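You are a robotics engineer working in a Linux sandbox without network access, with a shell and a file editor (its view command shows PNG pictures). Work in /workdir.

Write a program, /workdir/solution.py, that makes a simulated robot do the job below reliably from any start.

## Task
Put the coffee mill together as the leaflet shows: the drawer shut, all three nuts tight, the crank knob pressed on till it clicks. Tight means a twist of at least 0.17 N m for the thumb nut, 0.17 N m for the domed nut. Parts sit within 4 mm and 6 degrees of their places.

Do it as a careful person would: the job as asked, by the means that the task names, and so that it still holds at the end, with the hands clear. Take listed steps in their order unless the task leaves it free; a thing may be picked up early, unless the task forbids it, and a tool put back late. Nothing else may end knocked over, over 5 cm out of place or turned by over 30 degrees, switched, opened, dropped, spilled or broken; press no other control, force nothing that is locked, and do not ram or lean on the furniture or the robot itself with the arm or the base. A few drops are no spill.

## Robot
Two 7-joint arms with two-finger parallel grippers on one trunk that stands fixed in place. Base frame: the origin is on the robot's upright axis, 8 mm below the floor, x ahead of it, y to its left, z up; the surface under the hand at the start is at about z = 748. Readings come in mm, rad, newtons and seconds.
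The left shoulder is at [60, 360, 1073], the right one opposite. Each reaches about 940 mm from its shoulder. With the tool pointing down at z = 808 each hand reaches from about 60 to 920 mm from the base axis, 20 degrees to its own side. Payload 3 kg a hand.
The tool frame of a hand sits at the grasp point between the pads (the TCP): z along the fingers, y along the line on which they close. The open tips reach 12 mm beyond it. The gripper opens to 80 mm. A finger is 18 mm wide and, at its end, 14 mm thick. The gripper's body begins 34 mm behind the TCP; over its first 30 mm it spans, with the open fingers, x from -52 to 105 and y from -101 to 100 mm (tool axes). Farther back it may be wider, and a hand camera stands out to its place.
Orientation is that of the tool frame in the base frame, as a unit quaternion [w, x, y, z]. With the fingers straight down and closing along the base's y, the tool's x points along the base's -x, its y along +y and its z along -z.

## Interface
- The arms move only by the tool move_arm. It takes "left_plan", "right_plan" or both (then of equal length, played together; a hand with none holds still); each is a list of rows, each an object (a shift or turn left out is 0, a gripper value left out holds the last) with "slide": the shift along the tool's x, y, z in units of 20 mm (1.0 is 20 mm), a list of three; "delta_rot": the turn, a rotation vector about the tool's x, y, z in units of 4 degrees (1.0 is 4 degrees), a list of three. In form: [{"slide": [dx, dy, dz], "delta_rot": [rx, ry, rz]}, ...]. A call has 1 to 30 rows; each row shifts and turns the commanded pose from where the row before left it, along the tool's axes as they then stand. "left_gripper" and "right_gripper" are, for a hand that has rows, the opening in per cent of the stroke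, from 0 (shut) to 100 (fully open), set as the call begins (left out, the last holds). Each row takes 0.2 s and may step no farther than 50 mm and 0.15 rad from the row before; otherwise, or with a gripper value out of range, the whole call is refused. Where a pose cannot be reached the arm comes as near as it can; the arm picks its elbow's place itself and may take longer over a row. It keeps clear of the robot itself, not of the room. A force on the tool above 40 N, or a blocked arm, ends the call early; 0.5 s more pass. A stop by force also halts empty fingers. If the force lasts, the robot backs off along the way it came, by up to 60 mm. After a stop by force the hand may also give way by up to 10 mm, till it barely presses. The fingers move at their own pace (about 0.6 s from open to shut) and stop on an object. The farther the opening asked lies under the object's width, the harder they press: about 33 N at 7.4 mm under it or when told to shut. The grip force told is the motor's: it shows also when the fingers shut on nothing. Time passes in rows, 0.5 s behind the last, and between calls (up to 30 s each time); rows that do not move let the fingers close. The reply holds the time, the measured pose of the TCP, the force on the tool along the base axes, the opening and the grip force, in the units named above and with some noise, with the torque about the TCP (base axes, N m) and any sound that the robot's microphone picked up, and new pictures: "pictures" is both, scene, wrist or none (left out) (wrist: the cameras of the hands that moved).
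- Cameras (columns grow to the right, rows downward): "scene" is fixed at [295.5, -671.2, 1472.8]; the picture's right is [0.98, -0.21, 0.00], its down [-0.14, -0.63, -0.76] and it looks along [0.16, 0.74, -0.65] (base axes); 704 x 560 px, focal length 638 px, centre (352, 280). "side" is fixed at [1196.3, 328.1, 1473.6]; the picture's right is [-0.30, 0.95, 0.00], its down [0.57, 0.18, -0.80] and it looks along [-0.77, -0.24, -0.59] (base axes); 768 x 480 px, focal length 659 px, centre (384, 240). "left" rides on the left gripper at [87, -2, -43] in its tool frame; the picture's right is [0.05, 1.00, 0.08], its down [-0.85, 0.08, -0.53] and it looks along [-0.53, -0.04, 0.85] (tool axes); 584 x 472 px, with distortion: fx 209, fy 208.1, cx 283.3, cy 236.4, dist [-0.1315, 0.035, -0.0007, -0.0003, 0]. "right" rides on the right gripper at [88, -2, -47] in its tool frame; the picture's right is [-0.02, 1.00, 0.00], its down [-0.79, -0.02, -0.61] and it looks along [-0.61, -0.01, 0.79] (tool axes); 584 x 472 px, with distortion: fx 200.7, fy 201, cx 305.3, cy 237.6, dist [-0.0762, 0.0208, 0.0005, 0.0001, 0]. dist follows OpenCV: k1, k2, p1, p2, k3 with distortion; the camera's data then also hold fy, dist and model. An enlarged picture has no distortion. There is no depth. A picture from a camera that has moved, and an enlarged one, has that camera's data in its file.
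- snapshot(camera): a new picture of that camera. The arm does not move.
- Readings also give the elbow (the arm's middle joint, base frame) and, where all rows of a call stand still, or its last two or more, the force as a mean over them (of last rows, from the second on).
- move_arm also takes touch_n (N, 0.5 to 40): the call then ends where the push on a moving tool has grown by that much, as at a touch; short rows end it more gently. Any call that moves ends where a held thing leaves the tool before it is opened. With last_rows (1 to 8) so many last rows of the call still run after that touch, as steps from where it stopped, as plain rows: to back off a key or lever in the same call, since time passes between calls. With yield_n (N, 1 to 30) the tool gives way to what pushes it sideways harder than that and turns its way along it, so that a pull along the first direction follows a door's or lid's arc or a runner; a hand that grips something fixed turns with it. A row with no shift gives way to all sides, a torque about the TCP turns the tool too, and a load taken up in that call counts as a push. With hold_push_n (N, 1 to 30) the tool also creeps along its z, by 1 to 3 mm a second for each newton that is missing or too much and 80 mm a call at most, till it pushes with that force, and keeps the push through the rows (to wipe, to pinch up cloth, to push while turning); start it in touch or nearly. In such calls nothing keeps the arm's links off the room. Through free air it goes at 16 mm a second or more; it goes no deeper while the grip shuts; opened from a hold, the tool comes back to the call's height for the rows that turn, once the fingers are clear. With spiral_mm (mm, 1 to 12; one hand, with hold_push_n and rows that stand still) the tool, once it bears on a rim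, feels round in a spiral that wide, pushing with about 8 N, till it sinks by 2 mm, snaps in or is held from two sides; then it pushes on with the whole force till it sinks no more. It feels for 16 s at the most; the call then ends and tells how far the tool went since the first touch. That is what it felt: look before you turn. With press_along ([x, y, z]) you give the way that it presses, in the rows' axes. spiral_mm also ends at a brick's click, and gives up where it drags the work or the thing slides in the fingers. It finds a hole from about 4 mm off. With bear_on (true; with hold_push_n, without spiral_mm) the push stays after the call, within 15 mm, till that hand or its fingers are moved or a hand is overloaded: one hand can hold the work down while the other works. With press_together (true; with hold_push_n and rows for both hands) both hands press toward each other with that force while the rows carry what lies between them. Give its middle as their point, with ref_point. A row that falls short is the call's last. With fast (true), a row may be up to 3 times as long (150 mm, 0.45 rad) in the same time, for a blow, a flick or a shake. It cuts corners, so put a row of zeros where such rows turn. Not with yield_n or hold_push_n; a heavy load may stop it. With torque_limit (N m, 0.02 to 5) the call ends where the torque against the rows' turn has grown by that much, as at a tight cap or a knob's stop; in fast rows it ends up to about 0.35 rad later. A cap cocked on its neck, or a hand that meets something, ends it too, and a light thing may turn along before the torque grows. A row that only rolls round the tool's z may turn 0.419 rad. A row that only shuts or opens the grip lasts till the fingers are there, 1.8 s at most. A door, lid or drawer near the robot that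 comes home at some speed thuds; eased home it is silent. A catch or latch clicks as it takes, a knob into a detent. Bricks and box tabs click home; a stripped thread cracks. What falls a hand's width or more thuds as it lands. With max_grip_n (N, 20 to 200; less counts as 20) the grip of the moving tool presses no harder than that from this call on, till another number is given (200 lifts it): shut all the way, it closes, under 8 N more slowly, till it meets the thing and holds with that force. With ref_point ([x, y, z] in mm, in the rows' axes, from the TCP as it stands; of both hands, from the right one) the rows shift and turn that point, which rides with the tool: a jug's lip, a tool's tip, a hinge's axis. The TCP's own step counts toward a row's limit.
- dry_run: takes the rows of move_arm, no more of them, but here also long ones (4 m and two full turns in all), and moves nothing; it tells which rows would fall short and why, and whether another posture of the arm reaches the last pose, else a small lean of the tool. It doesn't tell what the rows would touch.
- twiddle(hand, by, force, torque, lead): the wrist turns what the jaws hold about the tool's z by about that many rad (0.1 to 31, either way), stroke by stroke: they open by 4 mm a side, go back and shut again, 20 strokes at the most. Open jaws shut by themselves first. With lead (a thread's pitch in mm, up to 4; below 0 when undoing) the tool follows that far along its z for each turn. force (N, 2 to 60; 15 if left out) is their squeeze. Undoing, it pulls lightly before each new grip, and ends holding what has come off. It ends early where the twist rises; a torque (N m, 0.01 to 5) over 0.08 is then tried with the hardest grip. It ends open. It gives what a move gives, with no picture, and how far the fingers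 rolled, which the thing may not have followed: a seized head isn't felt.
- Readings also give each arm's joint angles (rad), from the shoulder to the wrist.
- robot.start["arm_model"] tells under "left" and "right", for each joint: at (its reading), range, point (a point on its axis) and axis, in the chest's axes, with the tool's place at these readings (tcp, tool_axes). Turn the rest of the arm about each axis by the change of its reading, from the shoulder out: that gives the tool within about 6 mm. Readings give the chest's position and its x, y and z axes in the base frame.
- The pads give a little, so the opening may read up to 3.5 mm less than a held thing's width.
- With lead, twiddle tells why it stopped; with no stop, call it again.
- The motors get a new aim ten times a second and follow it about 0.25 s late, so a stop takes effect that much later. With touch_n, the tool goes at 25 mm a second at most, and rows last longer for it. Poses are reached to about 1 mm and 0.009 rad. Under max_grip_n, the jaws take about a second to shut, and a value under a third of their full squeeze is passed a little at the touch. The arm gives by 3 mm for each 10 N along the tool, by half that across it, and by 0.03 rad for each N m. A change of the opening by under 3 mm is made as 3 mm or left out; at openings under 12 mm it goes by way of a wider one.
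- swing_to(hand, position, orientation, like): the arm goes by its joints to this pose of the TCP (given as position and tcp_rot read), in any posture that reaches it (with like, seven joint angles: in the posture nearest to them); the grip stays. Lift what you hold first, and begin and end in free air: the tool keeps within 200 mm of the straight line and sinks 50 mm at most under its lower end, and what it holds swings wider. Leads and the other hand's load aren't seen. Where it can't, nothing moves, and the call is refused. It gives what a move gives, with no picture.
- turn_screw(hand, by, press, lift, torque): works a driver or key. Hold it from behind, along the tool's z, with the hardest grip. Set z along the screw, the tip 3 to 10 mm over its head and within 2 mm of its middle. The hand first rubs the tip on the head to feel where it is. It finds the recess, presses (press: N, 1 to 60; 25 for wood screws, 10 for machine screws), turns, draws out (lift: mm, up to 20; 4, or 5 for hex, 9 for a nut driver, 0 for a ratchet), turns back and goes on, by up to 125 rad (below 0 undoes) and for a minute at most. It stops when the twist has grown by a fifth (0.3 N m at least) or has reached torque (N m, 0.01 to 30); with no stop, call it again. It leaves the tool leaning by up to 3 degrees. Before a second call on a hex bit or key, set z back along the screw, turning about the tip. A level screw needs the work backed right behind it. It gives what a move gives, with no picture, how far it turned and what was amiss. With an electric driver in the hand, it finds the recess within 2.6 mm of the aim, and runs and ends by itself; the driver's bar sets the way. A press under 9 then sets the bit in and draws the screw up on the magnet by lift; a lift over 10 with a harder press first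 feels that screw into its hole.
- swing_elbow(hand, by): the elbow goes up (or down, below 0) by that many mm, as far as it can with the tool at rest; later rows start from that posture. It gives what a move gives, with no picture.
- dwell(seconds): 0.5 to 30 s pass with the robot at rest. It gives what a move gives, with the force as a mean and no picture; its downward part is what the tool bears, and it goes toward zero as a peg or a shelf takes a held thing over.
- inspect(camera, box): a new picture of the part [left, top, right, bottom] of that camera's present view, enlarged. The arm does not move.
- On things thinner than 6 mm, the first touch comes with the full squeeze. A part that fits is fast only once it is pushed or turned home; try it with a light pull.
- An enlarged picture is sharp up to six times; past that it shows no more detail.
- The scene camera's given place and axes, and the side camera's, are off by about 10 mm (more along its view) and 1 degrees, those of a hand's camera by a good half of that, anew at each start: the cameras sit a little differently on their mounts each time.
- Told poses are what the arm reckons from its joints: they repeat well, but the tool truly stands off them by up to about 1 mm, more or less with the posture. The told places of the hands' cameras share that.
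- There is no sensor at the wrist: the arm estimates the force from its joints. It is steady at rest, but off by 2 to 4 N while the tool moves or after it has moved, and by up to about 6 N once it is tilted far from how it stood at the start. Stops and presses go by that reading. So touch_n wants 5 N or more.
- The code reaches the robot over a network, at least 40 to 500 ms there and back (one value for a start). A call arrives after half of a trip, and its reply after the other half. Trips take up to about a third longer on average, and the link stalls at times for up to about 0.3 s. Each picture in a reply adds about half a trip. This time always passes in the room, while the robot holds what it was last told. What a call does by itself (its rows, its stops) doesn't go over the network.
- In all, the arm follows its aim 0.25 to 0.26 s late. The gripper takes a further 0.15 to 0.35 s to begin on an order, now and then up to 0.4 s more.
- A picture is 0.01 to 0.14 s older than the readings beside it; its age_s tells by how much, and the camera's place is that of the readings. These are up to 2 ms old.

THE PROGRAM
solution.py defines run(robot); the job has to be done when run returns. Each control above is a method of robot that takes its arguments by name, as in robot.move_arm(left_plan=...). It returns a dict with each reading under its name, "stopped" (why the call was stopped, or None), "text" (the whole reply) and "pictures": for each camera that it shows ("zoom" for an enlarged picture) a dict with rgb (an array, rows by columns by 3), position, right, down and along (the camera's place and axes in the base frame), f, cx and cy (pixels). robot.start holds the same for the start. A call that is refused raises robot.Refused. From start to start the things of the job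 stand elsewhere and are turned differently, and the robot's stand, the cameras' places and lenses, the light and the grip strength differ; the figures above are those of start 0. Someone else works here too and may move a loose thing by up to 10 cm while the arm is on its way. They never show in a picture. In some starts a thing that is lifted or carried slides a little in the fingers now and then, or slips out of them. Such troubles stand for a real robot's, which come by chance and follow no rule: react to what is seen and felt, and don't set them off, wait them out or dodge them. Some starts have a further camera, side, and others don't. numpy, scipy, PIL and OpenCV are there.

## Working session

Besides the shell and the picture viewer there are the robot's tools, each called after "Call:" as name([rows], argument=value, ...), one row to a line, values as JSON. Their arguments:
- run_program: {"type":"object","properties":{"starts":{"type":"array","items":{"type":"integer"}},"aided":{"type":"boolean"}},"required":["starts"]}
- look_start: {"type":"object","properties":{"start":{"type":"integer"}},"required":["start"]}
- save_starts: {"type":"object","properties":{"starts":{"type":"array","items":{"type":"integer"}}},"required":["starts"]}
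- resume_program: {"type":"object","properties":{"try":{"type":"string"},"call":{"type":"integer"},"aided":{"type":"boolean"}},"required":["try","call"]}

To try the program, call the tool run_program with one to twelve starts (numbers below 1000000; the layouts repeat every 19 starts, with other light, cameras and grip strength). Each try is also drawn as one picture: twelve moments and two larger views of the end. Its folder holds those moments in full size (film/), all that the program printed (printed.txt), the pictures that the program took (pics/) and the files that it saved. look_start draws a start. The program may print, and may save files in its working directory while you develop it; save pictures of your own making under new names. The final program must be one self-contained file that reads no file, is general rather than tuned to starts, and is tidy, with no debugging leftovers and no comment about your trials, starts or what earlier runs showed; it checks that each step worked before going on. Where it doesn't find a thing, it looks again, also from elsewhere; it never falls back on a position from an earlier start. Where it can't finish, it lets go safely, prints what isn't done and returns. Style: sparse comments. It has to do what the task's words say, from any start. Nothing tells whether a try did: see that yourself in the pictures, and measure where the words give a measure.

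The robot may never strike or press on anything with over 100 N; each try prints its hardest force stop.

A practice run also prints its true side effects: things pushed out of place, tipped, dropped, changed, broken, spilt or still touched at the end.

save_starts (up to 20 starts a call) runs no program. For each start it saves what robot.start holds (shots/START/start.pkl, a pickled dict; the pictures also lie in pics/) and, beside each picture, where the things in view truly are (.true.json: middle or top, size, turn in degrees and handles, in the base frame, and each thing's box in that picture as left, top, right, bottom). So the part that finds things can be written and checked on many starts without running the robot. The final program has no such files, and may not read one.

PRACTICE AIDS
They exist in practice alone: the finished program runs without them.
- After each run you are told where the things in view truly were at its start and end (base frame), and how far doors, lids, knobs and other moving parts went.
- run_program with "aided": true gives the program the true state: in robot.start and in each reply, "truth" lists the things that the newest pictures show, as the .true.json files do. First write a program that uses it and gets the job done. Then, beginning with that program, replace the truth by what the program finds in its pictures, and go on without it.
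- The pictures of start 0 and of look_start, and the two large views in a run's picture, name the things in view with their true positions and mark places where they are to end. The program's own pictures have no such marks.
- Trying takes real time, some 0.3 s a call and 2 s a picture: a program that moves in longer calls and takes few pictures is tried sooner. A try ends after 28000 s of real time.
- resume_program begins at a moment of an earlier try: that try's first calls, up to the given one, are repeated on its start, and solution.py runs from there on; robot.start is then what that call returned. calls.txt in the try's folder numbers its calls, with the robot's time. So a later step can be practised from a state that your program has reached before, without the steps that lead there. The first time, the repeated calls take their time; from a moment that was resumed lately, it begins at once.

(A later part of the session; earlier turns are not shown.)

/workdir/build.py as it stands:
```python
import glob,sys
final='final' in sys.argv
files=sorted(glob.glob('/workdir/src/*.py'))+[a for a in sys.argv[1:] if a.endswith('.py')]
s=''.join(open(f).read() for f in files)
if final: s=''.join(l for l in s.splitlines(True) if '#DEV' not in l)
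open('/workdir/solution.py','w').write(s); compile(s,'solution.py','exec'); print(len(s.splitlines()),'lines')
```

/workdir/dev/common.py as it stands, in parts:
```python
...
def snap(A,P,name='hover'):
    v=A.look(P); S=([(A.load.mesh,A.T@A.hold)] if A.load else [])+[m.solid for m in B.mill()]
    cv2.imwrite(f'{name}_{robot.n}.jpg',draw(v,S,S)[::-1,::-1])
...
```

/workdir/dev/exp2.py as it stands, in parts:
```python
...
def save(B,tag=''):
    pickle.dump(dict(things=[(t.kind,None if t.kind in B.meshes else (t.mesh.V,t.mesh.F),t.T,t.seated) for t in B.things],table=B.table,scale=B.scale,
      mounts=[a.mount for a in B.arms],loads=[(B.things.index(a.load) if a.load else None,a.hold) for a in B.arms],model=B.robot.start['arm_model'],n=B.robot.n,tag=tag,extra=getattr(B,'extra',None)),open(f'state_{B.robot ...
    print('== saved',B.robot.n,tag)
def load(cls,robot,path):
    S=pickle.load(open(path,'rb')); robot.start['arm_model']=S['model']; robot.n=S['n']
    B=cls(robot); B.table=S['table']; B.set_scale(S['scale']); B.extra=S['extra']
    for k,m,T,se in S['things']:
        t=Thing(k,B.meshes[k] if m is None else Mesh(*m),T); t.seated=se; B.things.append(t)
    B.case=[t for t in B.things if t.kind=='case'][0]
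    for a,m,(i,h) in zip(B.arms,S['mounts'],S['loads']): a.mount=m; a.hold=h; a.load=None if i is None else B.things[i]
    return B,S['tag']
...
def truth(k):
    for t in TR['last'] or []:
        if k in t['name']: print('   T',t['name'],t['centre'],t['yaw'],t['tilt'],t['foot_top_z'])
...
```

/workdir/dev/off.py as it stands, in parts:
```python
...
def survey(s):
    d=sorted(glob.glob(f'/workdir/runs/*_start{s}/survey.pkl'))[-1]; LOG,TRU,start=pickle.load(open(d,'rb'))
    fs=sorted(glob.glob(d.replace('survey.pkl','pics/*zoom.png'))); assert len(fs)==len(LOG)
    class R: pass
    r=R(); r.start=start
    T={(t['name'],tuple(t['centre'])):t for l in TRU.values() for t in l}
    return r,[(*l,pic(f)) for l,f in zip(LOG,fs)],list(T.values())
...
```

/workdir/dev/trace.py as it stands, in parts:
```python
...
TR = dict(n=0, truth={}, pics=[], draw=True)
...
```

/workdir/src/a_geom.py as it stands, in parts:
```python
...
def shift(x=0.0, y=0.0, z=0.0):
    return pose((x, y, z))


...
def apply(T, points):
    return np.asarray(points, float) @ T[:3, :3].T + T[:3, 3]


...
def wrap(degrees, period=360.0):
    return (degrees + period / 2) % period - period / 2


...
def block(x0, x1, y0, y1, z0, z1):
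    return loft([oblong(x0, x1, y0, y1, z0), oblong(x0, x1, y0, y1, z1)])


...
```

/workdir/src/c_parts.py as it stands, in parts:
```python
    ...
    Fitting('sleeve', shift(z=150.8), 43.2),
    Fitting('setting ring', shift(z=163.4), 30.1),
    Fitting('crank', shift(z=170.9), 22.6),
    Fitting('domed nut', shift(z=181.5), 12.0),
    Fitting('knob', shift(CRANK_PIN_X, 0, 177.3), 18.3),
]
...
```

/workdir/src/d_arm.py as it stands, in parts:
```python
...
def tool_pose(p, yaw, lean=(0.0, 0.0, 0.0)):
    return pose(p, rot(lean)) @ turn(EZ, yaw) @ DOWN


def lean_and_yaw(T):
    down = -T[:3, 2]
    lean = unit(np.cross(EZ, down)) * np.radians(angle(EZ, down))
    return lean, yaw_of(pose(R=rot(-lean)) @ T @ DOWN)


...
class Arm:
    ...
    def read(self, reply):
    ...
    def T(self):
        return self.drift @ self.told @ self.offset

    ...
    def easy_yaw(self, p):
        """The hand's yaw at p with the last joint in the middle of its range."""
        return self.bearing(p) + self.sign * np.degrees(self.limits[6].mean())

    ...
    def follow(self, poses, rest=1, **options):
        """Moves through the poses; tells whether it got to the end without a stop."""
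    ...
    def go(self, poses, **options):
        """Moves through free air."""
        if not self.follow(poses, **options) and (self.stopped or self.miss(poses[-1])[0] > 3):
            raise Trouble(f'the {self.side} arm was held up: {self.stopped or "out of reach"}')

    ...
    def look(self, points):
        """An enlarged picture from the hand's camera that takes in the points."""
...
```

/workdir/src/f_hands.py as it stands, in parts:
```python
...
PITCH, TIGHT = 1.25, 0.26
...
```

Call:
resume_program(try="020_start0", call=495, aided=true)

```text
start 0: the program ran to its end; ended at 1173 s after 156 calls; force stops 0; side effects: wj mill dome is still touched; picture: runs/025_start0/film.png
truly, at the start (base frame, mm): mill case middle [518.0, 129.0, 829.0], turned -87.0 degrees; grounds drawer middle [349.0, 480.0, 771.0], turned 56.0 degrees; burr ring middle [494.0, 494.0, 764.0], turned -21.0 degrees; burr spindle middle [474.0, 357.0, 818.0], turned 75.0 degrees; bean hopper middle [331.0, 234.0, 771.0], turned -78.0 degrees; bridge bar middle [586.0, -109.0, 765.0], turned -116.0 degrees; half lid middle [371.0, -138.0, 760.0], turned -104.0 degrees; half lid middle [730.0, -178.0, 760.0], turned -74.0 degrees; spacer sleeve middle [336.0, -11.0, 754.0], turned 142.0 degrees; setting ring middle [647.0, 134.0, 752.0], turned -1.0 degrees; crank arm middle [301.0, 41.0, 760.0], turned -98.0 degrees; thumb nut middle [667.0, 73.0, 754.0], turned 68.0 degrees; thumb nut middle [616.0, -193.0, 754.0], turned 39.0 degrees; domed nut middle [665.0, -218.0, 757.0], turned 74.0 degrees; crank knob middle [476.0, -273.0, 762.0], turned -137.0 degrees; parts rest middle [563.0, -98.0, 754.0], turned -116.0 degrees
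truly, at the end (base frame, mm): mill case middle [521.0, 129.0, 829.0], turned -87.0 degrees; grounds drawer middle [500.0, 128.0, 783.0], turned -87.0 degrees; burr spindle middle [521.0, 129.0, 872.0], turned 18.0 degrees; bean hopper middle [522.0, 129.0, 867.0], turned -102.0 degrees; bridge bar middle [522.0, 129.0, 895.0], turned -87.0 degrees; half lid middle [552.0, 131.0, 897.0], turned -87.0 degrees; half lid middle [491.0, 127.0, 897.0], turned 94.0 degrees; spacer sleeve middle [522.0, 129.0, 905.0], turned 177.0 degrees; setting ring middle [522.0, 129.0, 917.0], turned -72.0 degrees; crank arm middle [534.0, 89.0, 930.0], turned -72.0 degrees; thumb nut middle [518.0, 188.0, 905.0], turned 106.0 degrees; thumb nut middle [524.0, 70.0, 905.0], turned 109.0 degrees; domed nut middle [521.0, 129.0, 947.0], turned 110.0 degrees; crank knob middle [476.0, -273.0, 762.0], turned -137.0 degrees; spindle holder middle [489.0, 286.0, 759.0], turned -61.0 degrees; parts rest middle [563.0, -98.0, 754.0], turned -116.0 degrees
  0.19 14.69] [ 0.06 -0.11]
  down to 1.75 [ 0.12 -0.03] [-0.5  1.4 -0.6]
    peck 0.1 [-0.45  0.  ] [-0.63 -0.43] [-0.6 -0.8  4.6]
    peck 0.1 [-0.3  0.3] [-0.77 -0.26] [-0.4 -0.3  4.7]
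    peck 0.2 [-0.3  0.3] [-0.43  0.03] [ 0.8 -0.4  3.9]
    peck 0.2 [0.6  0.15] [-0.21 -0.03] [1.8 0.2 5.5]
    peck 0.2 [0.6  0.15] [-0.21 -0.03] [0.7 0.3 6.3]
    peck 0.2 [0.75 0.  ] [-0.04  0.12] [-1.   0.8  5.2]
    peck 0.2 [0.75 0.  ] [-0.13  0.09] [-0.7  1.4  5.9]
    peck 0.2 [0.75 0.  ] [-0.21 -0.03] [-1.4 -0.2  5.8]
    peck 0.2 [0.75 0.  ] [-0.23  0.07] [-1.   0.5  6.3]
    peck 0.2 [0.75 0.  ] [0.06 0.02] [-1.2 -0.1  5.3]
    peck 0.2 [0.75 0.  ] [-0.09 -0.1 ] [ 0.4 -0.6  5.3]
    peck 0.2 [0.75 0.  ] [-0.09 -0.1 ] [-0.4 -1.8  5.1]
    peck 0.2 [0.75 0.  ] [-0.04  0.12] [-0.3 -0.9  4.3]
    peck 0.2 [0.75 0.  ] [-0.23  0.07] [ 0.4 -0.3  4.2]
    peck 0.2 [0.75 0.  ] [-0.01  0.02] [-1.1  0.7  3.7]
    peck 0.2 [0.75 0.  ] [-0.01  0.02] [-1.3  1.4  4.6]
    peck 0.2 [0.75 0.  ] [-0.01  0.02] [-1.5  0.9  5.5]
    peck 0.2 [0.75 0.  ] [-0.11 -0.  ] [-1.3  0.2  5.2]
    peck 0.2 [0.75 0.  ] [-0.11 -0.  ] [-1.5 -0.2  5.8]
    peck 0.2 [0.75 0.  ] [ 0.01 -0.08] [-1.1 -0.2  5. ]
    peck 0.2 [0.75 0.  ] [0.11 0.24] [0.2 0.4 5.7]
    peck 0.2 [0.75 0.  ] [-0.11  0.08] [-0.9 -1.1  5.2]
    peck 0.2 [0.75 0.  ] [-0.02  0.1 ] [-0.7 -0.1  5.2]
    peck 0.2 [ 0.75 -0.15] [ 0.09 -0.08] [-0.7  0.6  4.6]
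    peck 0.2 [0.9 0. ] [0.11 0.02] [-1.   0.7  6.3]
    peck 0.2 [0.9 0. ] [0.08 0.12] [-1.3  0.6  6.7]
    peck 0.2 [0.9 0. ] [0.19 0.36] [-1.4  0.8  5.9]
    peck 0.2 [0.9 0. ] [0.19 0.36] [-1.9  1.1  4.6]
    peck 0.2 [ 0.9  -0.15] [ 0.18 -0.05] [-0.8  1.   5.4]
    peck 0.2 [ 0.9  -0.15] [0.11 0.02] [-0.8 -0.5  5.9]
mate crank 1.547400101272451 [-0.8 -0.5  5.9]
 seated [-0.46 -0.29  1.93] yaw -0.5 tilt 4.5 0.73
   T crank arm [534.0, 89.0, 929.0] -72.0 5 [913.0, 946.0]
== saved 631 11
take domed nut right [ 664.97 -218.01  747.97] yaw 59.8 tilt 0.0 0.66 [-0.81  1.34  1.24  1.81 -1.42  1.2  -0.11]
  width 20.3 21.0 33.1
  inhand [0.57 0.53 0.1 ] yaw -0.3 tilt 0.0 0.65 20.3 [-0.75  0.26 16.03] [0.2  0.14]
  mill [ 0.29 -0.16  0.07] yaw -0.3 tilt 0.0 0.69
  mill [-0.2   0.1   0.38] yaw -0.1 tilt 0.0 0.58
  host [-0.   -0.   53.89] yaw 15.4 tilt 0.1 [  0.2    0.07 193.41] 0.65
  inhand [-0.04  0.24  0.15] yaw -0.2 tilt 0.0 0.66 19.7 [-0.72  0.5  15.87] [0.21 0.13]
  down to 1.41 [-0.28  0.06] [-0.8  0.8  0.3]
mate domed nut 8.407178468326212 [-0.8  0.8  0.3]
== saved 651 12
```

```bash
cd /workdir && grep -v "times; it\|peck 0.2" runs/025_start0/printed.txt | cut -c1-200 | head -60; ls runs/025_start0 runs/025_start0/fit | tr '\n' ' '; cat dev/mont.py
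```

```text
take setting ring left [646.67 134.15 748.55] yaw 0.5 tilt 0.0 0.64 [0.2  0.92 0.06 1.43 0.39 1.27 0.58]
  width 36.5 37.3 32.6
  inhand [-0.53  0.32 -0.17] yaw 0.3 tilt 0.2 0.62 36.5 [-8.26  0.08 12.8 ] [32.94 -0.14]
  set down [-0.3   0.62  2.43] yaw -0.1 tilt 0.3
take setting ring left [ 435.53 -105.07  748.15] yaw -148.2 tilt 0.0 0.62 [ 0.53  0.67  0.35  1.99 -0.42  0.55 -0.37]
  width 36.2 37.3 32.9
  inhand [ 0.22 -0.35  0.07] yaw 0.2 tilt 0.1 0.57 36.2 [ 0.2  -0.18 13.69] [ 0.12 -0.34]
  mill [-0.2  -0.31 -0.06] yaw 0.0 tilt 0.0 0.67
  mill [-0.04 -0.01  0.26] yaw 0.0 tilt 0.0 0.62
  host [-0.    0.   53.96] yaw 10.9 tilt 0.1 [ -0.16   0.03 193.95] 0.66
  inhand [-1.66 -2.02 -0.22] yaw -1.4 tilt 0.3 0.46 36.0 [ 2.78  0.24 13.91] [ 0.39 -0.28]
  down to 32.4 [-0.28  0.36] [-1.  -2.9  0.1]
    peck 2.6 [ 0.15 -0.15] [0.67 0.03] [ 0.2 -3.1 -0.7]
  down to 19.7 [ 1.18 -0.3 ] [-0.3 -1.2 -0.7]
    peck -0.81 [0. 0.] [ 0.12 -0.01] [-6.3  0.7  6. ]
    peck -0.9 [-0.45  0.  ] [ 0.02 -0.12] [-6.5  1.1  5.9]
    peck -0.9 [-0.6  0. ] [ 0.02 -0.12] [-6.5  1.   5.8]
    peck -0.9 [-0.6   0.15] [-0.03  0.01] [-6.6  1.2  5.9]
    peck -0.9 [-0.75  0.  ] [-0.03  0.01] [-6.5  0.9  5.8]
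    peck -0.9 [-0.75  0.  ] [-0.12  0.06] [-6.5  1.   5.8]
    peck -0.9 [-0.75  0.  ] [-0.12  0.06] [-6.6  1.   5.8]
    peck -0.8 [-0.75  0.  ] [-0.12  0.06] [-6.5  1.   6.1]
    peck -0.8 [-0.75  0.  ] [-0.21  0.1 ] [-6.5  1.   6. ]
    peck -0.79 [0.6 0.3] [-0.09  0.03] [-2.7  0.3  6.1]
    peck -0.29 [0.6 0.3] [0.27 0.09] [-2.5  0.2  6.7]
    peck -0.8 [-0.9  0. ] [-0.21  0.13] [-4.8  1.1  6.9]
    peck -0.8 [-0.9  -0.15] [-0.34  0.08] [-4.8  1.1  7. ]
    peck -0.79 [-0.9  -0.15] [-0.4   0.07] [-4.9  1.1  7. ]
    peck -0.69 [0.75 0.3 ] [-0.18  0.07] [-0.6 -0.2  5.3]
    peck -0.38 [0.75 0.3 ] [0.03 0.12] [-1.1 -0.1  6.2]
    peck 0.32 [0.75 0.3 ] [ 0.8  -0.13] [-2.6 -0.4  7.6]
    peck -0.69 [-0.9 -0.3] [-0.44 -0.02] [-6.1  0.3  6.4]
    peck -0.79 [-1.05 -0.15] [-0.44 -0.02] [-6.1  0.4  6.3]
    peck -0.39 [0.6 0.6] [0.13 0.26] [-3.1 -1.3  6.1]
    peck -0.79 [-1.05 -0.15] [-0.44 -0.02] [-5.4  0.   7.7]
    peck -0.78 [ 0.15 -0.75] [-0.45 -0.21] [-2.2  2.1  6.1]
    peck -0.68 [ 0.3  -0.75] [-0.32 -0.16] [-2.4  1.7  5.9]
    peck -0.38 [ 0.3  -0.75] [-0.1  -0.16] [-2.6 -0.5  5.6]
    peck 0.51 [0.75 0.6 ] [0.68 0.01] [-1.5 -1.5  5.3]
    peck -0.69 [-1.05  0.3 ] [-0.75 -0.21] [-6.   0.2  7.9]
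    peck 0.02 [ 0.3  -0.75] [ 0.18 -0.28] [-1.3  0.7  3.6]
    peck -0.79 [-1.05  0.45] [-0.67 -0.03] [-6.4  0.1  6.5]
    peck -0.29 [0.6  0.75] [-0.23  0.21] [-3.6 -1.8  5. ]
mate setting ring 19.48757127652081 [-3.6 -1.7  4.7]
 seated [0.14 0.2  1.52] yaw 4.4 tilt 0.1 0.63
   T setting ring [521.0, 129.0, 916.0] -73.0 0 [912.0, 920.0]
== saved 576 10
take crank right [305.52  82.43 748.18] yaw -97.8 tilt 0.0 0.76 [-0.25  1.25  1.28  2.23 -1.49  1.15  0.48]
  width 20.9 20.6 33.4
  inhand [ 0.16 -0.67  0.07] yaw 0.6 tilt 0.1 0.75 20.9 [ 0.02  0.74 14.85] [ 0.13 -0.06]
  mill [ 0.3  -0.23  0.28] yaw -0.2 tilt 0.0 0.63
  mill [-0.29  0.19 -0.  ] yaw 0.2 tilt 0.0 0.55
  host [-0. -0. 54.] yaw 15.2 tilt 0.1 [  0.15   0.   193.94] 0.69
  inhand [-0.12  0.55  0.16] yaw 0.1 tilt 0.1 0.74 20.9 [-0.1   0.19 14.69] [ 0.06 -0.11]
  down to 1.75 [ 0.12 -0.03] [-0.5  1.4 -0.6]
    peck 0.1 [-0.45  0.  ] [-0.63 -0.43] [-0.6 -0.8  4.6]
    peck 0.1 [-0.3  0.3] [-0.77 -0.26] [-0.4 -0.3  4.7]
mate crank 1.547400101272451 [-0.8 -0.5  5.9]
 seated [-0.46 -0.29  1.93] yaw -0.5 tilt 4.5 0.73
   T crank arm [534.0, 89.0, 929.0] -72.0 5 [913.0, 946.0]
runs/025_start0: calls.txt film film.png fit hover_571.jpg hover_626.jpg hover_651.jpg pics printed.txt solution.py state_576.pkl state_631.pkl state_651.pkl  runs/025_start0/fit: 001.jpg 002.jpg 003.jpg 004.jpg 005.jpg 006.jpg 007.jpg 008.jpg 009.jpg 010.jpg 011.jpg 012.jpg 013.jpg 014.jpg 015.jpg 016.jpg 017.jpg 018.jpg 019.jpg 020.jpg 021.jpg 022.jpg 023.jpg 024.jpg 025.jpg 026.jpg 027.jpg 028.jpg 029.jpg 030.jpg 031.jpg 032.jpg 033.jpg 034.jpg 035.jpg 036.jpg 037.jpg 038.jpg import sys, cv2, numpy as np
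def mont(files, cols, out, w=None):
    ims=[cv2.imread(f) if isinstance(f,str) else f for f in files]
    if w: ims=[cv2.resize(i,(w,int(i.shape[0]*w/i.shape[1])),interpolation=cv2.INTER_AREA if w<i.shape[1] else cv2.INTER_CUBIC) for i in ims]
    H=max(i.shape[0] for i in ims);W=max(i.shape[1] for i in ims)
    rows=(len(ims)+cols-1)//cols
    M=np.zeros((rows*H,cols*W,3),np.uint8)
    for k,i in enumerate(ims):
        M[k//cols*H:k//cols*H+i.shape[0],k%cols*W:k%cols*W+i.shape[1]]=i
    cv2.imwrite(out,M)
if __name__=='__main__':
    mont(sys.argv[4:],int(sys.argv[2]),sys.argv[1],int(sys.argv[3]) or None)
```

```bash
cd /workdir/runs/025_start0 && python3 ../../dev/mont.py /workdir/v/a.png 3 560 fit/008.jpg fit/014.jpg hover_571.jpg fit/015.jpg fit/027.jpg hover_651.jpg
```

```text
(no output)
```

View /workdir/v/a.png

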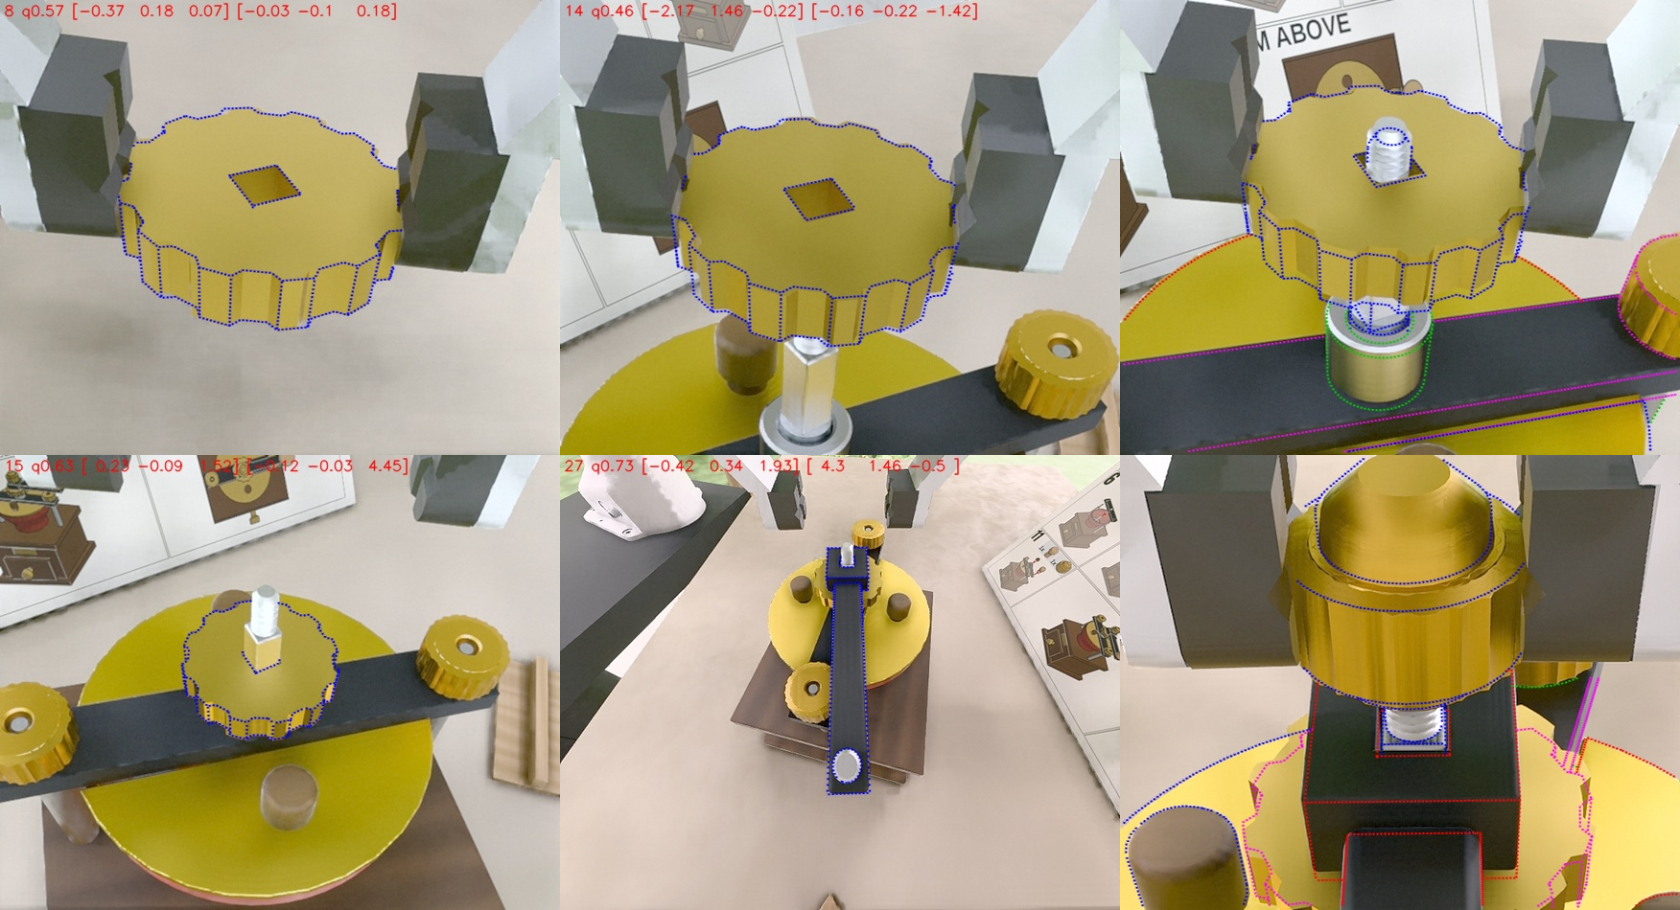

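```bash
cd /workdir
sed -i "s/shift(z=163.4), 30.1/shift(z=164.8), 29.2/; s/shift(z=170.9), 22.6/shift(z=172.2), 21.8/; s/shift(z=181.5), 12.0/shift(z=182.8), 11.2/; s/0, 177.3), 18.3/0, 178.6), 18.3/" src/c_parts.py && python3 build.py dev/trace.py dev/exp2.py && cat > dev/steps.py <<'E'
RES='025_start0/state_651'
exec(open('/workdir/dev/common.py').read())
side,opening,goal=B.extra; A=[a for a in B.arms if a.side==side][0]; goal=shift(z=1.3)@goal
def peek():
    snap(A,apply(goal,block(-60,60,-60,60,-20,20).V),'peek'); truth('crank arm'); truth('domed'); truth('case')
c=A.easy_yaw(goal[:3,3]); sweep=(c+135,c-135)
height=(A.T@A.hold-goal)[2,3]-1
def tool(yaw): return tool_pose(goal[:3,3]+[0,0,max(height,0)+A.hold[2,3]],yaw)
def roll(a,b): return [tool(y) for y in np.linspace(a,b,int(abs(b-a)/23.5)+2)]
def yaw(): return c+wrap(lean_and_yaw(A.aim)[1]-c)
print(yaw(),sweep,height,A.q)
for k in range(10):
    start=yaw()
    A.follow([A.aim,*roll(start,sweep[1])],grip=0,max_grip_n=33,torque_limit=.3)
    height-=PITCH*(start-yaw())/360
    print('   stroke',round(start-yaw()),round(height,1),A.width,A.force,A.torque); peek()
    A.go([A.aim,*roll(yaw(),sweep[0])],rest=0,grip=opening)
    B.extra=(side,opening,goal,height); save(B,12)
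    if k==2 and [t for t in TR['last'] if 'domed' in t['name']][0]['centre'][2]>=947: break
E
```

```text
1241 lines
```

Call:
resume_program(try="025_start0", call=651, aided=true)

```text
start 0: the program ran to its end; ended at 1261 s after 32 calls; force stops 0; side effects: the hand isn't clear of wj mill crank; picture: runs/026_start0/film.png
truly, at the start (base frame, mm): mill case middle [518.0, 129.0, 829.0], turned -87.0 degrees; grounds drawer middle [349.0, 480.0, 771.0], turned 56.0 degrees; burr ring middle [494.0, 494.0, 764.0], turned -21.0 degrees; burr spindle middle [474.0, 357.0, 818.0], turned 75.0 degrees; bean hopper middle [331.0, 234.0, 771.0], turned -78.0 degrees; bridge bar middle [586.0, -109.0, 765.0], turned -116.0 degrees; half lid middle [371.0, -138.0, 760.0], turned -104.0 degrees; half lid middle [730.0, -178.0, 760.0], turned -74.0 degrees; spacer sleeve middle [336.0, -11.0, 754.0], turned 142.0 degrees; setting ring middle [647.0, 134.0, 752.0], turned -1.0 degrees; crank arm middle [301.0, 41.0, 760.0], turned -98.0 degrees; thumb nut middle [667.0, 73.0, 754.0], turned 68.0 degrees; thumb nut middle [616.0, -193.0, 754.0], turned 39.0 degrees; domed nut middle [665.0, -218.0, 757.0], turned 74.0 degrees; crank knob middle [476.0, -273.0, 762.0], turned -137.0 degrees; parts rest middle [563.0, -98.0, 754.0], turned -116.0 degrees
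truly, at the end (base frame, mm): mill case middle [521.0, 129.0, 829.0], turned -87.0 degrees; grounds drawer middle [499.0, 128.0, 783.0], turned -87.0 degrees; burr ring middle [521.0, 129.0, 838.0], turned -48.0 degrees; burr spindle middle [521.0, 129.0, 872.0], turned -159.0 degrees; bean hopper middle [521.0, 129.0, 867.0], turned -102.0 degrees; bridge bar middle [521.0, 129.0, 895.0], turned -87.0 degrees; half lid middle [552.0, 131.0, 897.0], turned -87.0 degrees; half lid middle [490.0, 127.0, 897.0], turned 94.0 degrees; spacer sleeve middle [521.0, 129.0, 905.0], turned 179.0 degrees; setting ring middle [434.0, -104.0, 752.0], turned -150.0 degrees; crank arm middle [506.0, 168.0, 923.0], turned 111.0 degrees; thumb nut middle [517.0, 188.0, 905.0], turned 106.0 degrees; thumb nut middle [524.0, 70.0, 905.0], turned 109.0 degrees; domed nut middle [521.0, 129.0, 942.0], turned 28.0 degrees; crank knob middle [476.0, -273.0, 762.0], turned -137.0 degrees; spindle holder middle [489.0, 286.0, 759.0], turned -61.0 degrees
521.0, 129.0, 829.0] -87.0 0 [748.0, 910.0]
== saved 656 12
   stroke 270 0.8 20.0 [-0.3 -0.6 -1.3] [ 0.03 -0.2  -0.08]
   T crank arm [513.0, 88.0, 924.0] -101.0 2 [911.0, 938.0]
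   T domed nut [521.0, 129.0, 946.0] 135.0 0 [937.0, 955.0]
   T mill case [521.0, 129.0, 829.0] -87.0 0 [748.0, 910.0]
== saved 659 12
   stroke 270 -0.1 20.6 [ 0.4 -0.1  0.3] [ 0.09 -0.09 -0.02]
   T crank arm [481.0, 142.0, 923.0] 163.0 4 [907.0, 939.0]
   T domed nut [521.0, 129.0, 946.0] -135.0 0 [937.0, 955.0]
   T mill case [521.0, 129.0, 829.0] -87.0 0 [748.0, 910.0]
== saved 662 12
   stroke 270 -1.1 20.0 [-3.6  0.5 -1. ] [ 0.08 -0.25 -0.08]
   T crank arm [506.0, 168.0, 923.0] 111.0 3 [907.0, 938.0]
   T domed nut [522.0, 129.0, 945.0] -45.0 0 [936.0, 955.0]
   T mill case [521.0, 129.0, 829.0] -87.0 0 [748.0, 910.0]
== saved 665 12
   stroke 270 -2.0 20.6 [-2.1  1.2 -0.6] [-0.17 -0.45 -0.02]
   T crank arm [506.0, 169.0, 923.0] 111.0 4 [907.0, 938.0]
   T domed nut [521.0, 130.0, 944.0] 45.0 0 [935.0, 954.0]
   T mill case [521.0, 129.0, 829.0] -87.0 0 [748.0, 910.0]
== saved 668 12
   stroke 270 -2.9 20.0 [-1.4  0.9 -1.4] [-0.16 -0.15  0.12]
   T crank arm [506.0, 168.0, 923.0] 111.0 3 [908.0, 939.0]
   T domed nut [521.0, 129.0, 944.0] 135.0 0 [935.0, 954.0]
   T mill case [521.0, 129.0, 829.0] -87.0 0 [748.0, 910.0]
== saved 671 12
   > 1232.8 right stopped in row 5 (right hand): the torque grew by the amount asked; the commanded pose is now the measured one
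   stroke 23 -3.0 20.6 [ 0.   0.5 -1.3] [ 0.06 -0.17  0.08]
   T crank arm [499.0, 165.0, 923.0] 122.0 4 [907.0, 938.0]
   T domed nut [521.0, 129.0, 944.0] 114.0 0 [934.0, 953.0]
   T mill case [521.0, 129.0, 829.0] -87.0 0 [748.0, 910.0]
== saved 674 12
   stroke 270 -4.0 20.0 [-1.5  1.5  0.3] [-0.19 -0.16  0.  ]
   T crank arm [506.0, 168.0, 923.0] 111.0 4 [907.0, 939.0]
   T domed nut [521.0, 129.0, 944.0] -153.0 0 [934.0, 953.0]
   T mill case [521.0, 129.0, 829.0] -87.0 0 [748.0, 910.0]
== saved 677 12
   stroke 270 -4.9 20.6 [-1.3  0.5  0.2] [-0.08 -0.14  0.05]
   T crank arm [506.0, 168.0, 923.0] 111.0 4 [907.0, 938.0]
   T domed nut [521.0, 129.0, 942.0] -63.0 0 [933.0, 952.0]
   T mill case [521.0, 129.0, 829.0] -87.0 0 [748.0, 910.0]
== saved 680 12
   stroke 270 -5.8 19.7 [-0.6  2.  -0.4] [-0.27  0.02  0.03]
   T crank arm [506.0, 168.0, 923.0] 111.0 3 [907.0, 938.0]
   T domed nut [521.0, 129.0, 942.0] 28.0 0 [932.0, 951.0]
   T mill case [521.0, 129.0, 829.0] -87.0 0 [748.0, 910.0]
== saved 683 12
```

```bash
cd /workdir/runs/026_start0 && head -8 printed.txt | cut -c1-200; ls . film; sed -n '515,535p' calls.txt | cut -c1-220; sed -n '515,535p' ../025_start0/calls.txt | cut -c1-220; python3 ../../dev/mont.py /workdir/v/a.png 3 560 peek_655.jpg peek_661.jpg peek_682.jpg
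```

```text
   > 1177.2 left 5.84 times; it has an f, cx and cy of its own
   > 1177.2 right 5.84 times; it has an f, cx and cy of its own
108.55173038466219 (np.float64(226.68987888765983), np.float64(-43.31012111234017)) 1.9955030722115907 [-0.15  1.23  1.47  1.6  -1.23  1.47 -0.48]
   > 1180.3 right stopped in row 6 (right hand): the torque grew by the amount asked; the commanded pose is now the measured one
   stroke 73 1.7 20.3 [0.7 0.  1.4] [ 0.03 -0.08 -0.04]
   T crank arm [534.0, 89.0, 924.0] -72.0 2 [910.0, 938.0]
   T domed nut [521.0, 129.0, 947.0] 42.0 0 [937.0, 956.0]
   T mill case [521.0, 129.0, 829.0] -87.0 0 [748.0, 910.0]
.:
calls.txt
film
film.png
peek_655.jpg
peek_658.jpg
peek_661.jpg
peek_664.jpg
peek_667.jpg
peek_670.jpg
peek_673.jpg
peek_676.jpg
peek_679.jpg
peek_682.jpg
pics
printed.txt
solution.py
state_656.pkl
state_659.pkl
state_662.pkl
state_665.pkl
state_668.pkl
state_671.pkl
state_674.pkl
state_677.pkl
state_680.pkl
state_683.pkl

film:
00_898s.png
01_946s.png
02_946s.png
03_997s.png
04_1050s.png
05_1050s.png
06_1105s.png
07_1105s.png
08_1164s.png
09_1226s.png
10_1226s.png
11_1261s.png
515 936.6 s move_arm
516 938.5 s move_arm
517 942.1 s move_arm
518 942.4 s inspect
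519 944.5 s move_arm
520 944.7 s inspect
521 946.0 s move_arm
522 947.2 s move_arm
523 948.3 s move_arm
524 950.3 s move_arm
525 951.4 s move_arm
526 953.4 s move_arm
527 955.3 s move_arm
528 955.6 s inspect
529 959.5 s move_arm
530 959.8 s inspect
531 960.3 s inspect
532 962.6 s move_arm
533 962.9 s inspect
534 963.8 s inspect
535 965.9 s move_arm
515 936.9 s move_arm
516 938.9 s move_arm
517 942.4 s move_arm
518 942.7 s inspect
519 944.8 s move_arm
520 945.0 s inspect
521 946.4 s move_arm
522 947.5 s move_arm
523 948.6 s move_arm
524 950.6 s move_arm
525 951.7 s move_arm
526 953.8 s move_arm
527 955.7 s move_arm
528 956.0 s inspect
529 959.8 s move_arm
530 960.1 s inspect
531 960.6 s inspect
532 962.9 s move_arm
533 963.1 s inspect
534 964.0 s inspect
535 966.2 s move_arm
```

View /workdir/v/a.png

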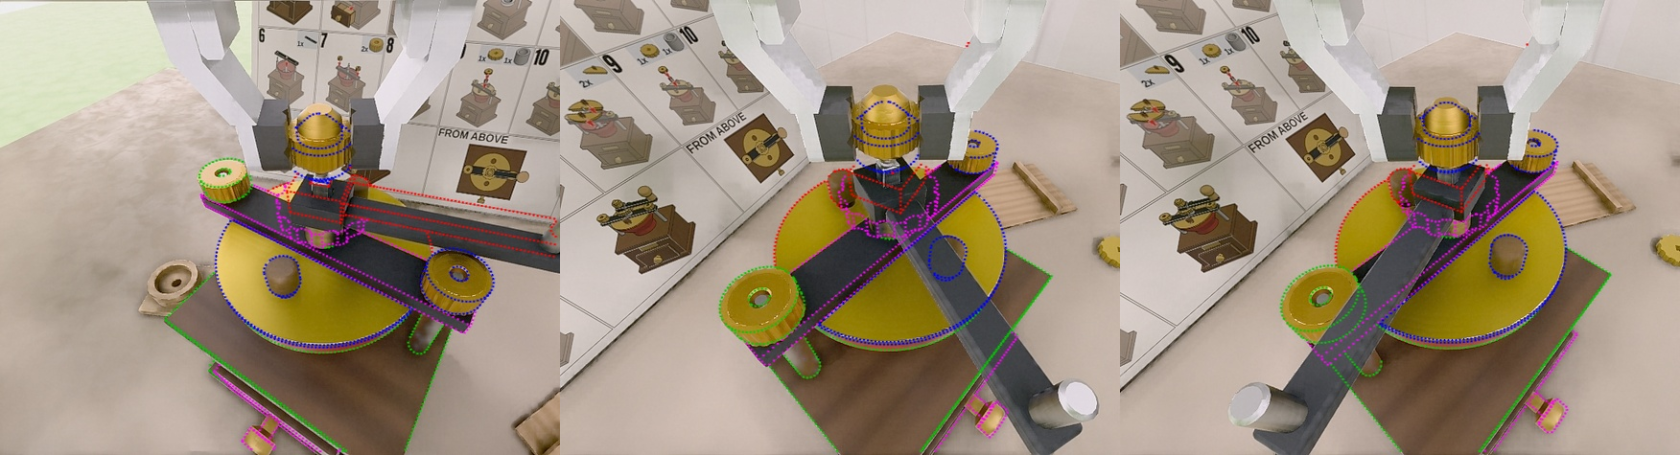

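```bash
cd /workdir
cat dev/steps_a.py | tail -22 | cut -c1-260; python3 - <<'E'
import json
for t in json.load(open('/workdir/shots/0/pics/'+sorted(__import__('os').listdir('/workdir/shots/0/pics'))[2])) if 0 else []: pass
exec(open('/workdir/dev/off.py').read())
r,L,TRU=survey(0)
for t in TRU:
    if any(k in t['name'] for k in('leaf','holder','rest','knob')): print({k:v for k,v in t.items() if k not in('box','boxes')})
print([ (round(l[4]['f'])) for l in L])
E
ls shots/0 shots/0/pics 2>/dev/null | head -20; cat dev/layouts.py
```

```text
    A.move(up(depth+2),3); A.home_in(up(depth+2),.25,A.hold[:3,3]); print(' hover',ps(inv(goal())@A.T@A.hold),A.force)
    v=A.look(apply(A.T@A.hold,t.mesh.corners(10))); cv2.imwrite(f'hover_{robot.n}.jpg',draw(v,[(t.mesh,A.T@A.hold)]+[m.solid for m in B.mill()],[(t.mesh,A.T@A.hold)]+[m.solid for m in B.mill()])[::-1,::-1])
    hit=A.touch(up(max(depth-6,-2)),force) or A.touch(up(-2),force,2)
    print('mate',F.kind,hit,ps(inv(goal())@A.T@A.hold),A.force,A.torque)
    return t,h,A,goal()
def done(t,h,A,goal):
    B.let_go(A,h.opening); t.T=goal
    V=[A.look(t.corners(20))]; A.move(shift(z=60)@A.aim); V.append(A.look(t.corners(20)))
    T2,q=B.refit(t,V,[1,1,3,2,2,5],3); print(' seated',ps(inv(goal)@T2),round(q,2)); truth(NAME.get(t.kind,t.kind)); t.seated=True
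for i,F in list(enumerate(LEAFLET))[i0:5]:
    t,h,A,goal=mate(F)
    if norm((A.T@A.hold-goal)[:3,3])>5: print('NOT IN'); break
    if F.kind=='drawer':
        B.let_go(A,h.opening); t.T=goal
        P=lambda d: B.on_case(F.seat@shift(0,-27.6-d,23.8))@turn(EZ,-90)@turn(EY,39)@DOWN@shift(-7,0,-11)
        B.travel(A,P(52),0); 
        print(A.touch(P(-4),10,2),ps(inv(P(0))@A.T),(A.T-P(0))[:3,3],A.force)
        A.move(P(10),4); A.move(shift(z=30)@P(30),10)
        t.T=B.on_case(F.seat); V=[A.look(t.corners(20))]; truth('drawer'); truth('case'); B.sight_mill(A,V)
        T2,q=B.refit(t,V,[3,3,1,1,1,1],3); print(' seated',ps(inv(B.on_case(F.seat))@T2),round(q,2)); t.seated=True
    else: done(t,h,A,goal)
    save(B,i)
{'name': 'crank knob', 'centre': [476.0, -273.0, 762.0], 'size': [31.0, 31.0, 40.0], 'yaw': -137.0, 'tilt': 79, 'foot_top_z': [743.0, 781.0]}
{'name': 'spindle holder', 'centre': [489.0, 286.0, 759.0], 'size': [57.0, 57.0, 23.0], 'yaw': -61.0, 'tilt': 0, 'foot_top_z': [748.0, 771.0]}
[597, 596, 908, 892, 1182, 1181, 683, 633, 926, 874, 1133, 1089, 683, 633, 926, 874, 1133, 1089, 498, 504, 501, 763, 988, 1010, 683, 633, 924, 875, 1133, 1100, 742, 485, 489, 489, 713, 1108, 1108, 875]
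shots/0:
pics
start.pkl

shots/0/pics:
000_left.json
000_left.png
000_left.true.json
000_right.json
000_right.png
000_right.true.json
000_scene.json
000_scene.png
000_scene.true.json
000_side.json
000_side.png
000_side.true.json
import json,glob,pickle,numpy as np,os
def things(s):
    T={}
    for f in glob.glob(f'/workdir/shots/{s}/pics/*.true.json'):
        for t in json.load(open(f))['things']: T[(t['name'],tuple(t['centre']))]=t
    return list(T.values())
if __name__=='__main__':
  for L in range(19):
    for s in (L,L+19):
        T=things(s)
        if not T: print(s,'none'); continue
        c=[t for t in T if t['name']=='mill case']
        r=lambda t,sg: np.hypot(t['centre'][0]-60,t['centre'][1]-360*sg)
        J=[t for t in T if t['name'] not in('parts rest','spindle holder') and 'leaflet' not in t['name']]
        near=min(J,key=lambda t:min(r(t,1),r(t,-1))); far=max(J,key=lambda t:min(r(t,1),r(t,-1)))
        print(s,len(T),c and (c[0]['centre'],c[0]['yaw']),'near',near['name'],int(r(near,1)),int(r(near,-1)),'far',far['name'],int(min(r(far,1),r(far,-1))),[(t['name'],t['tilt']) for t in T if t['tilt']>2 and t['name']!='crank knob'])
```

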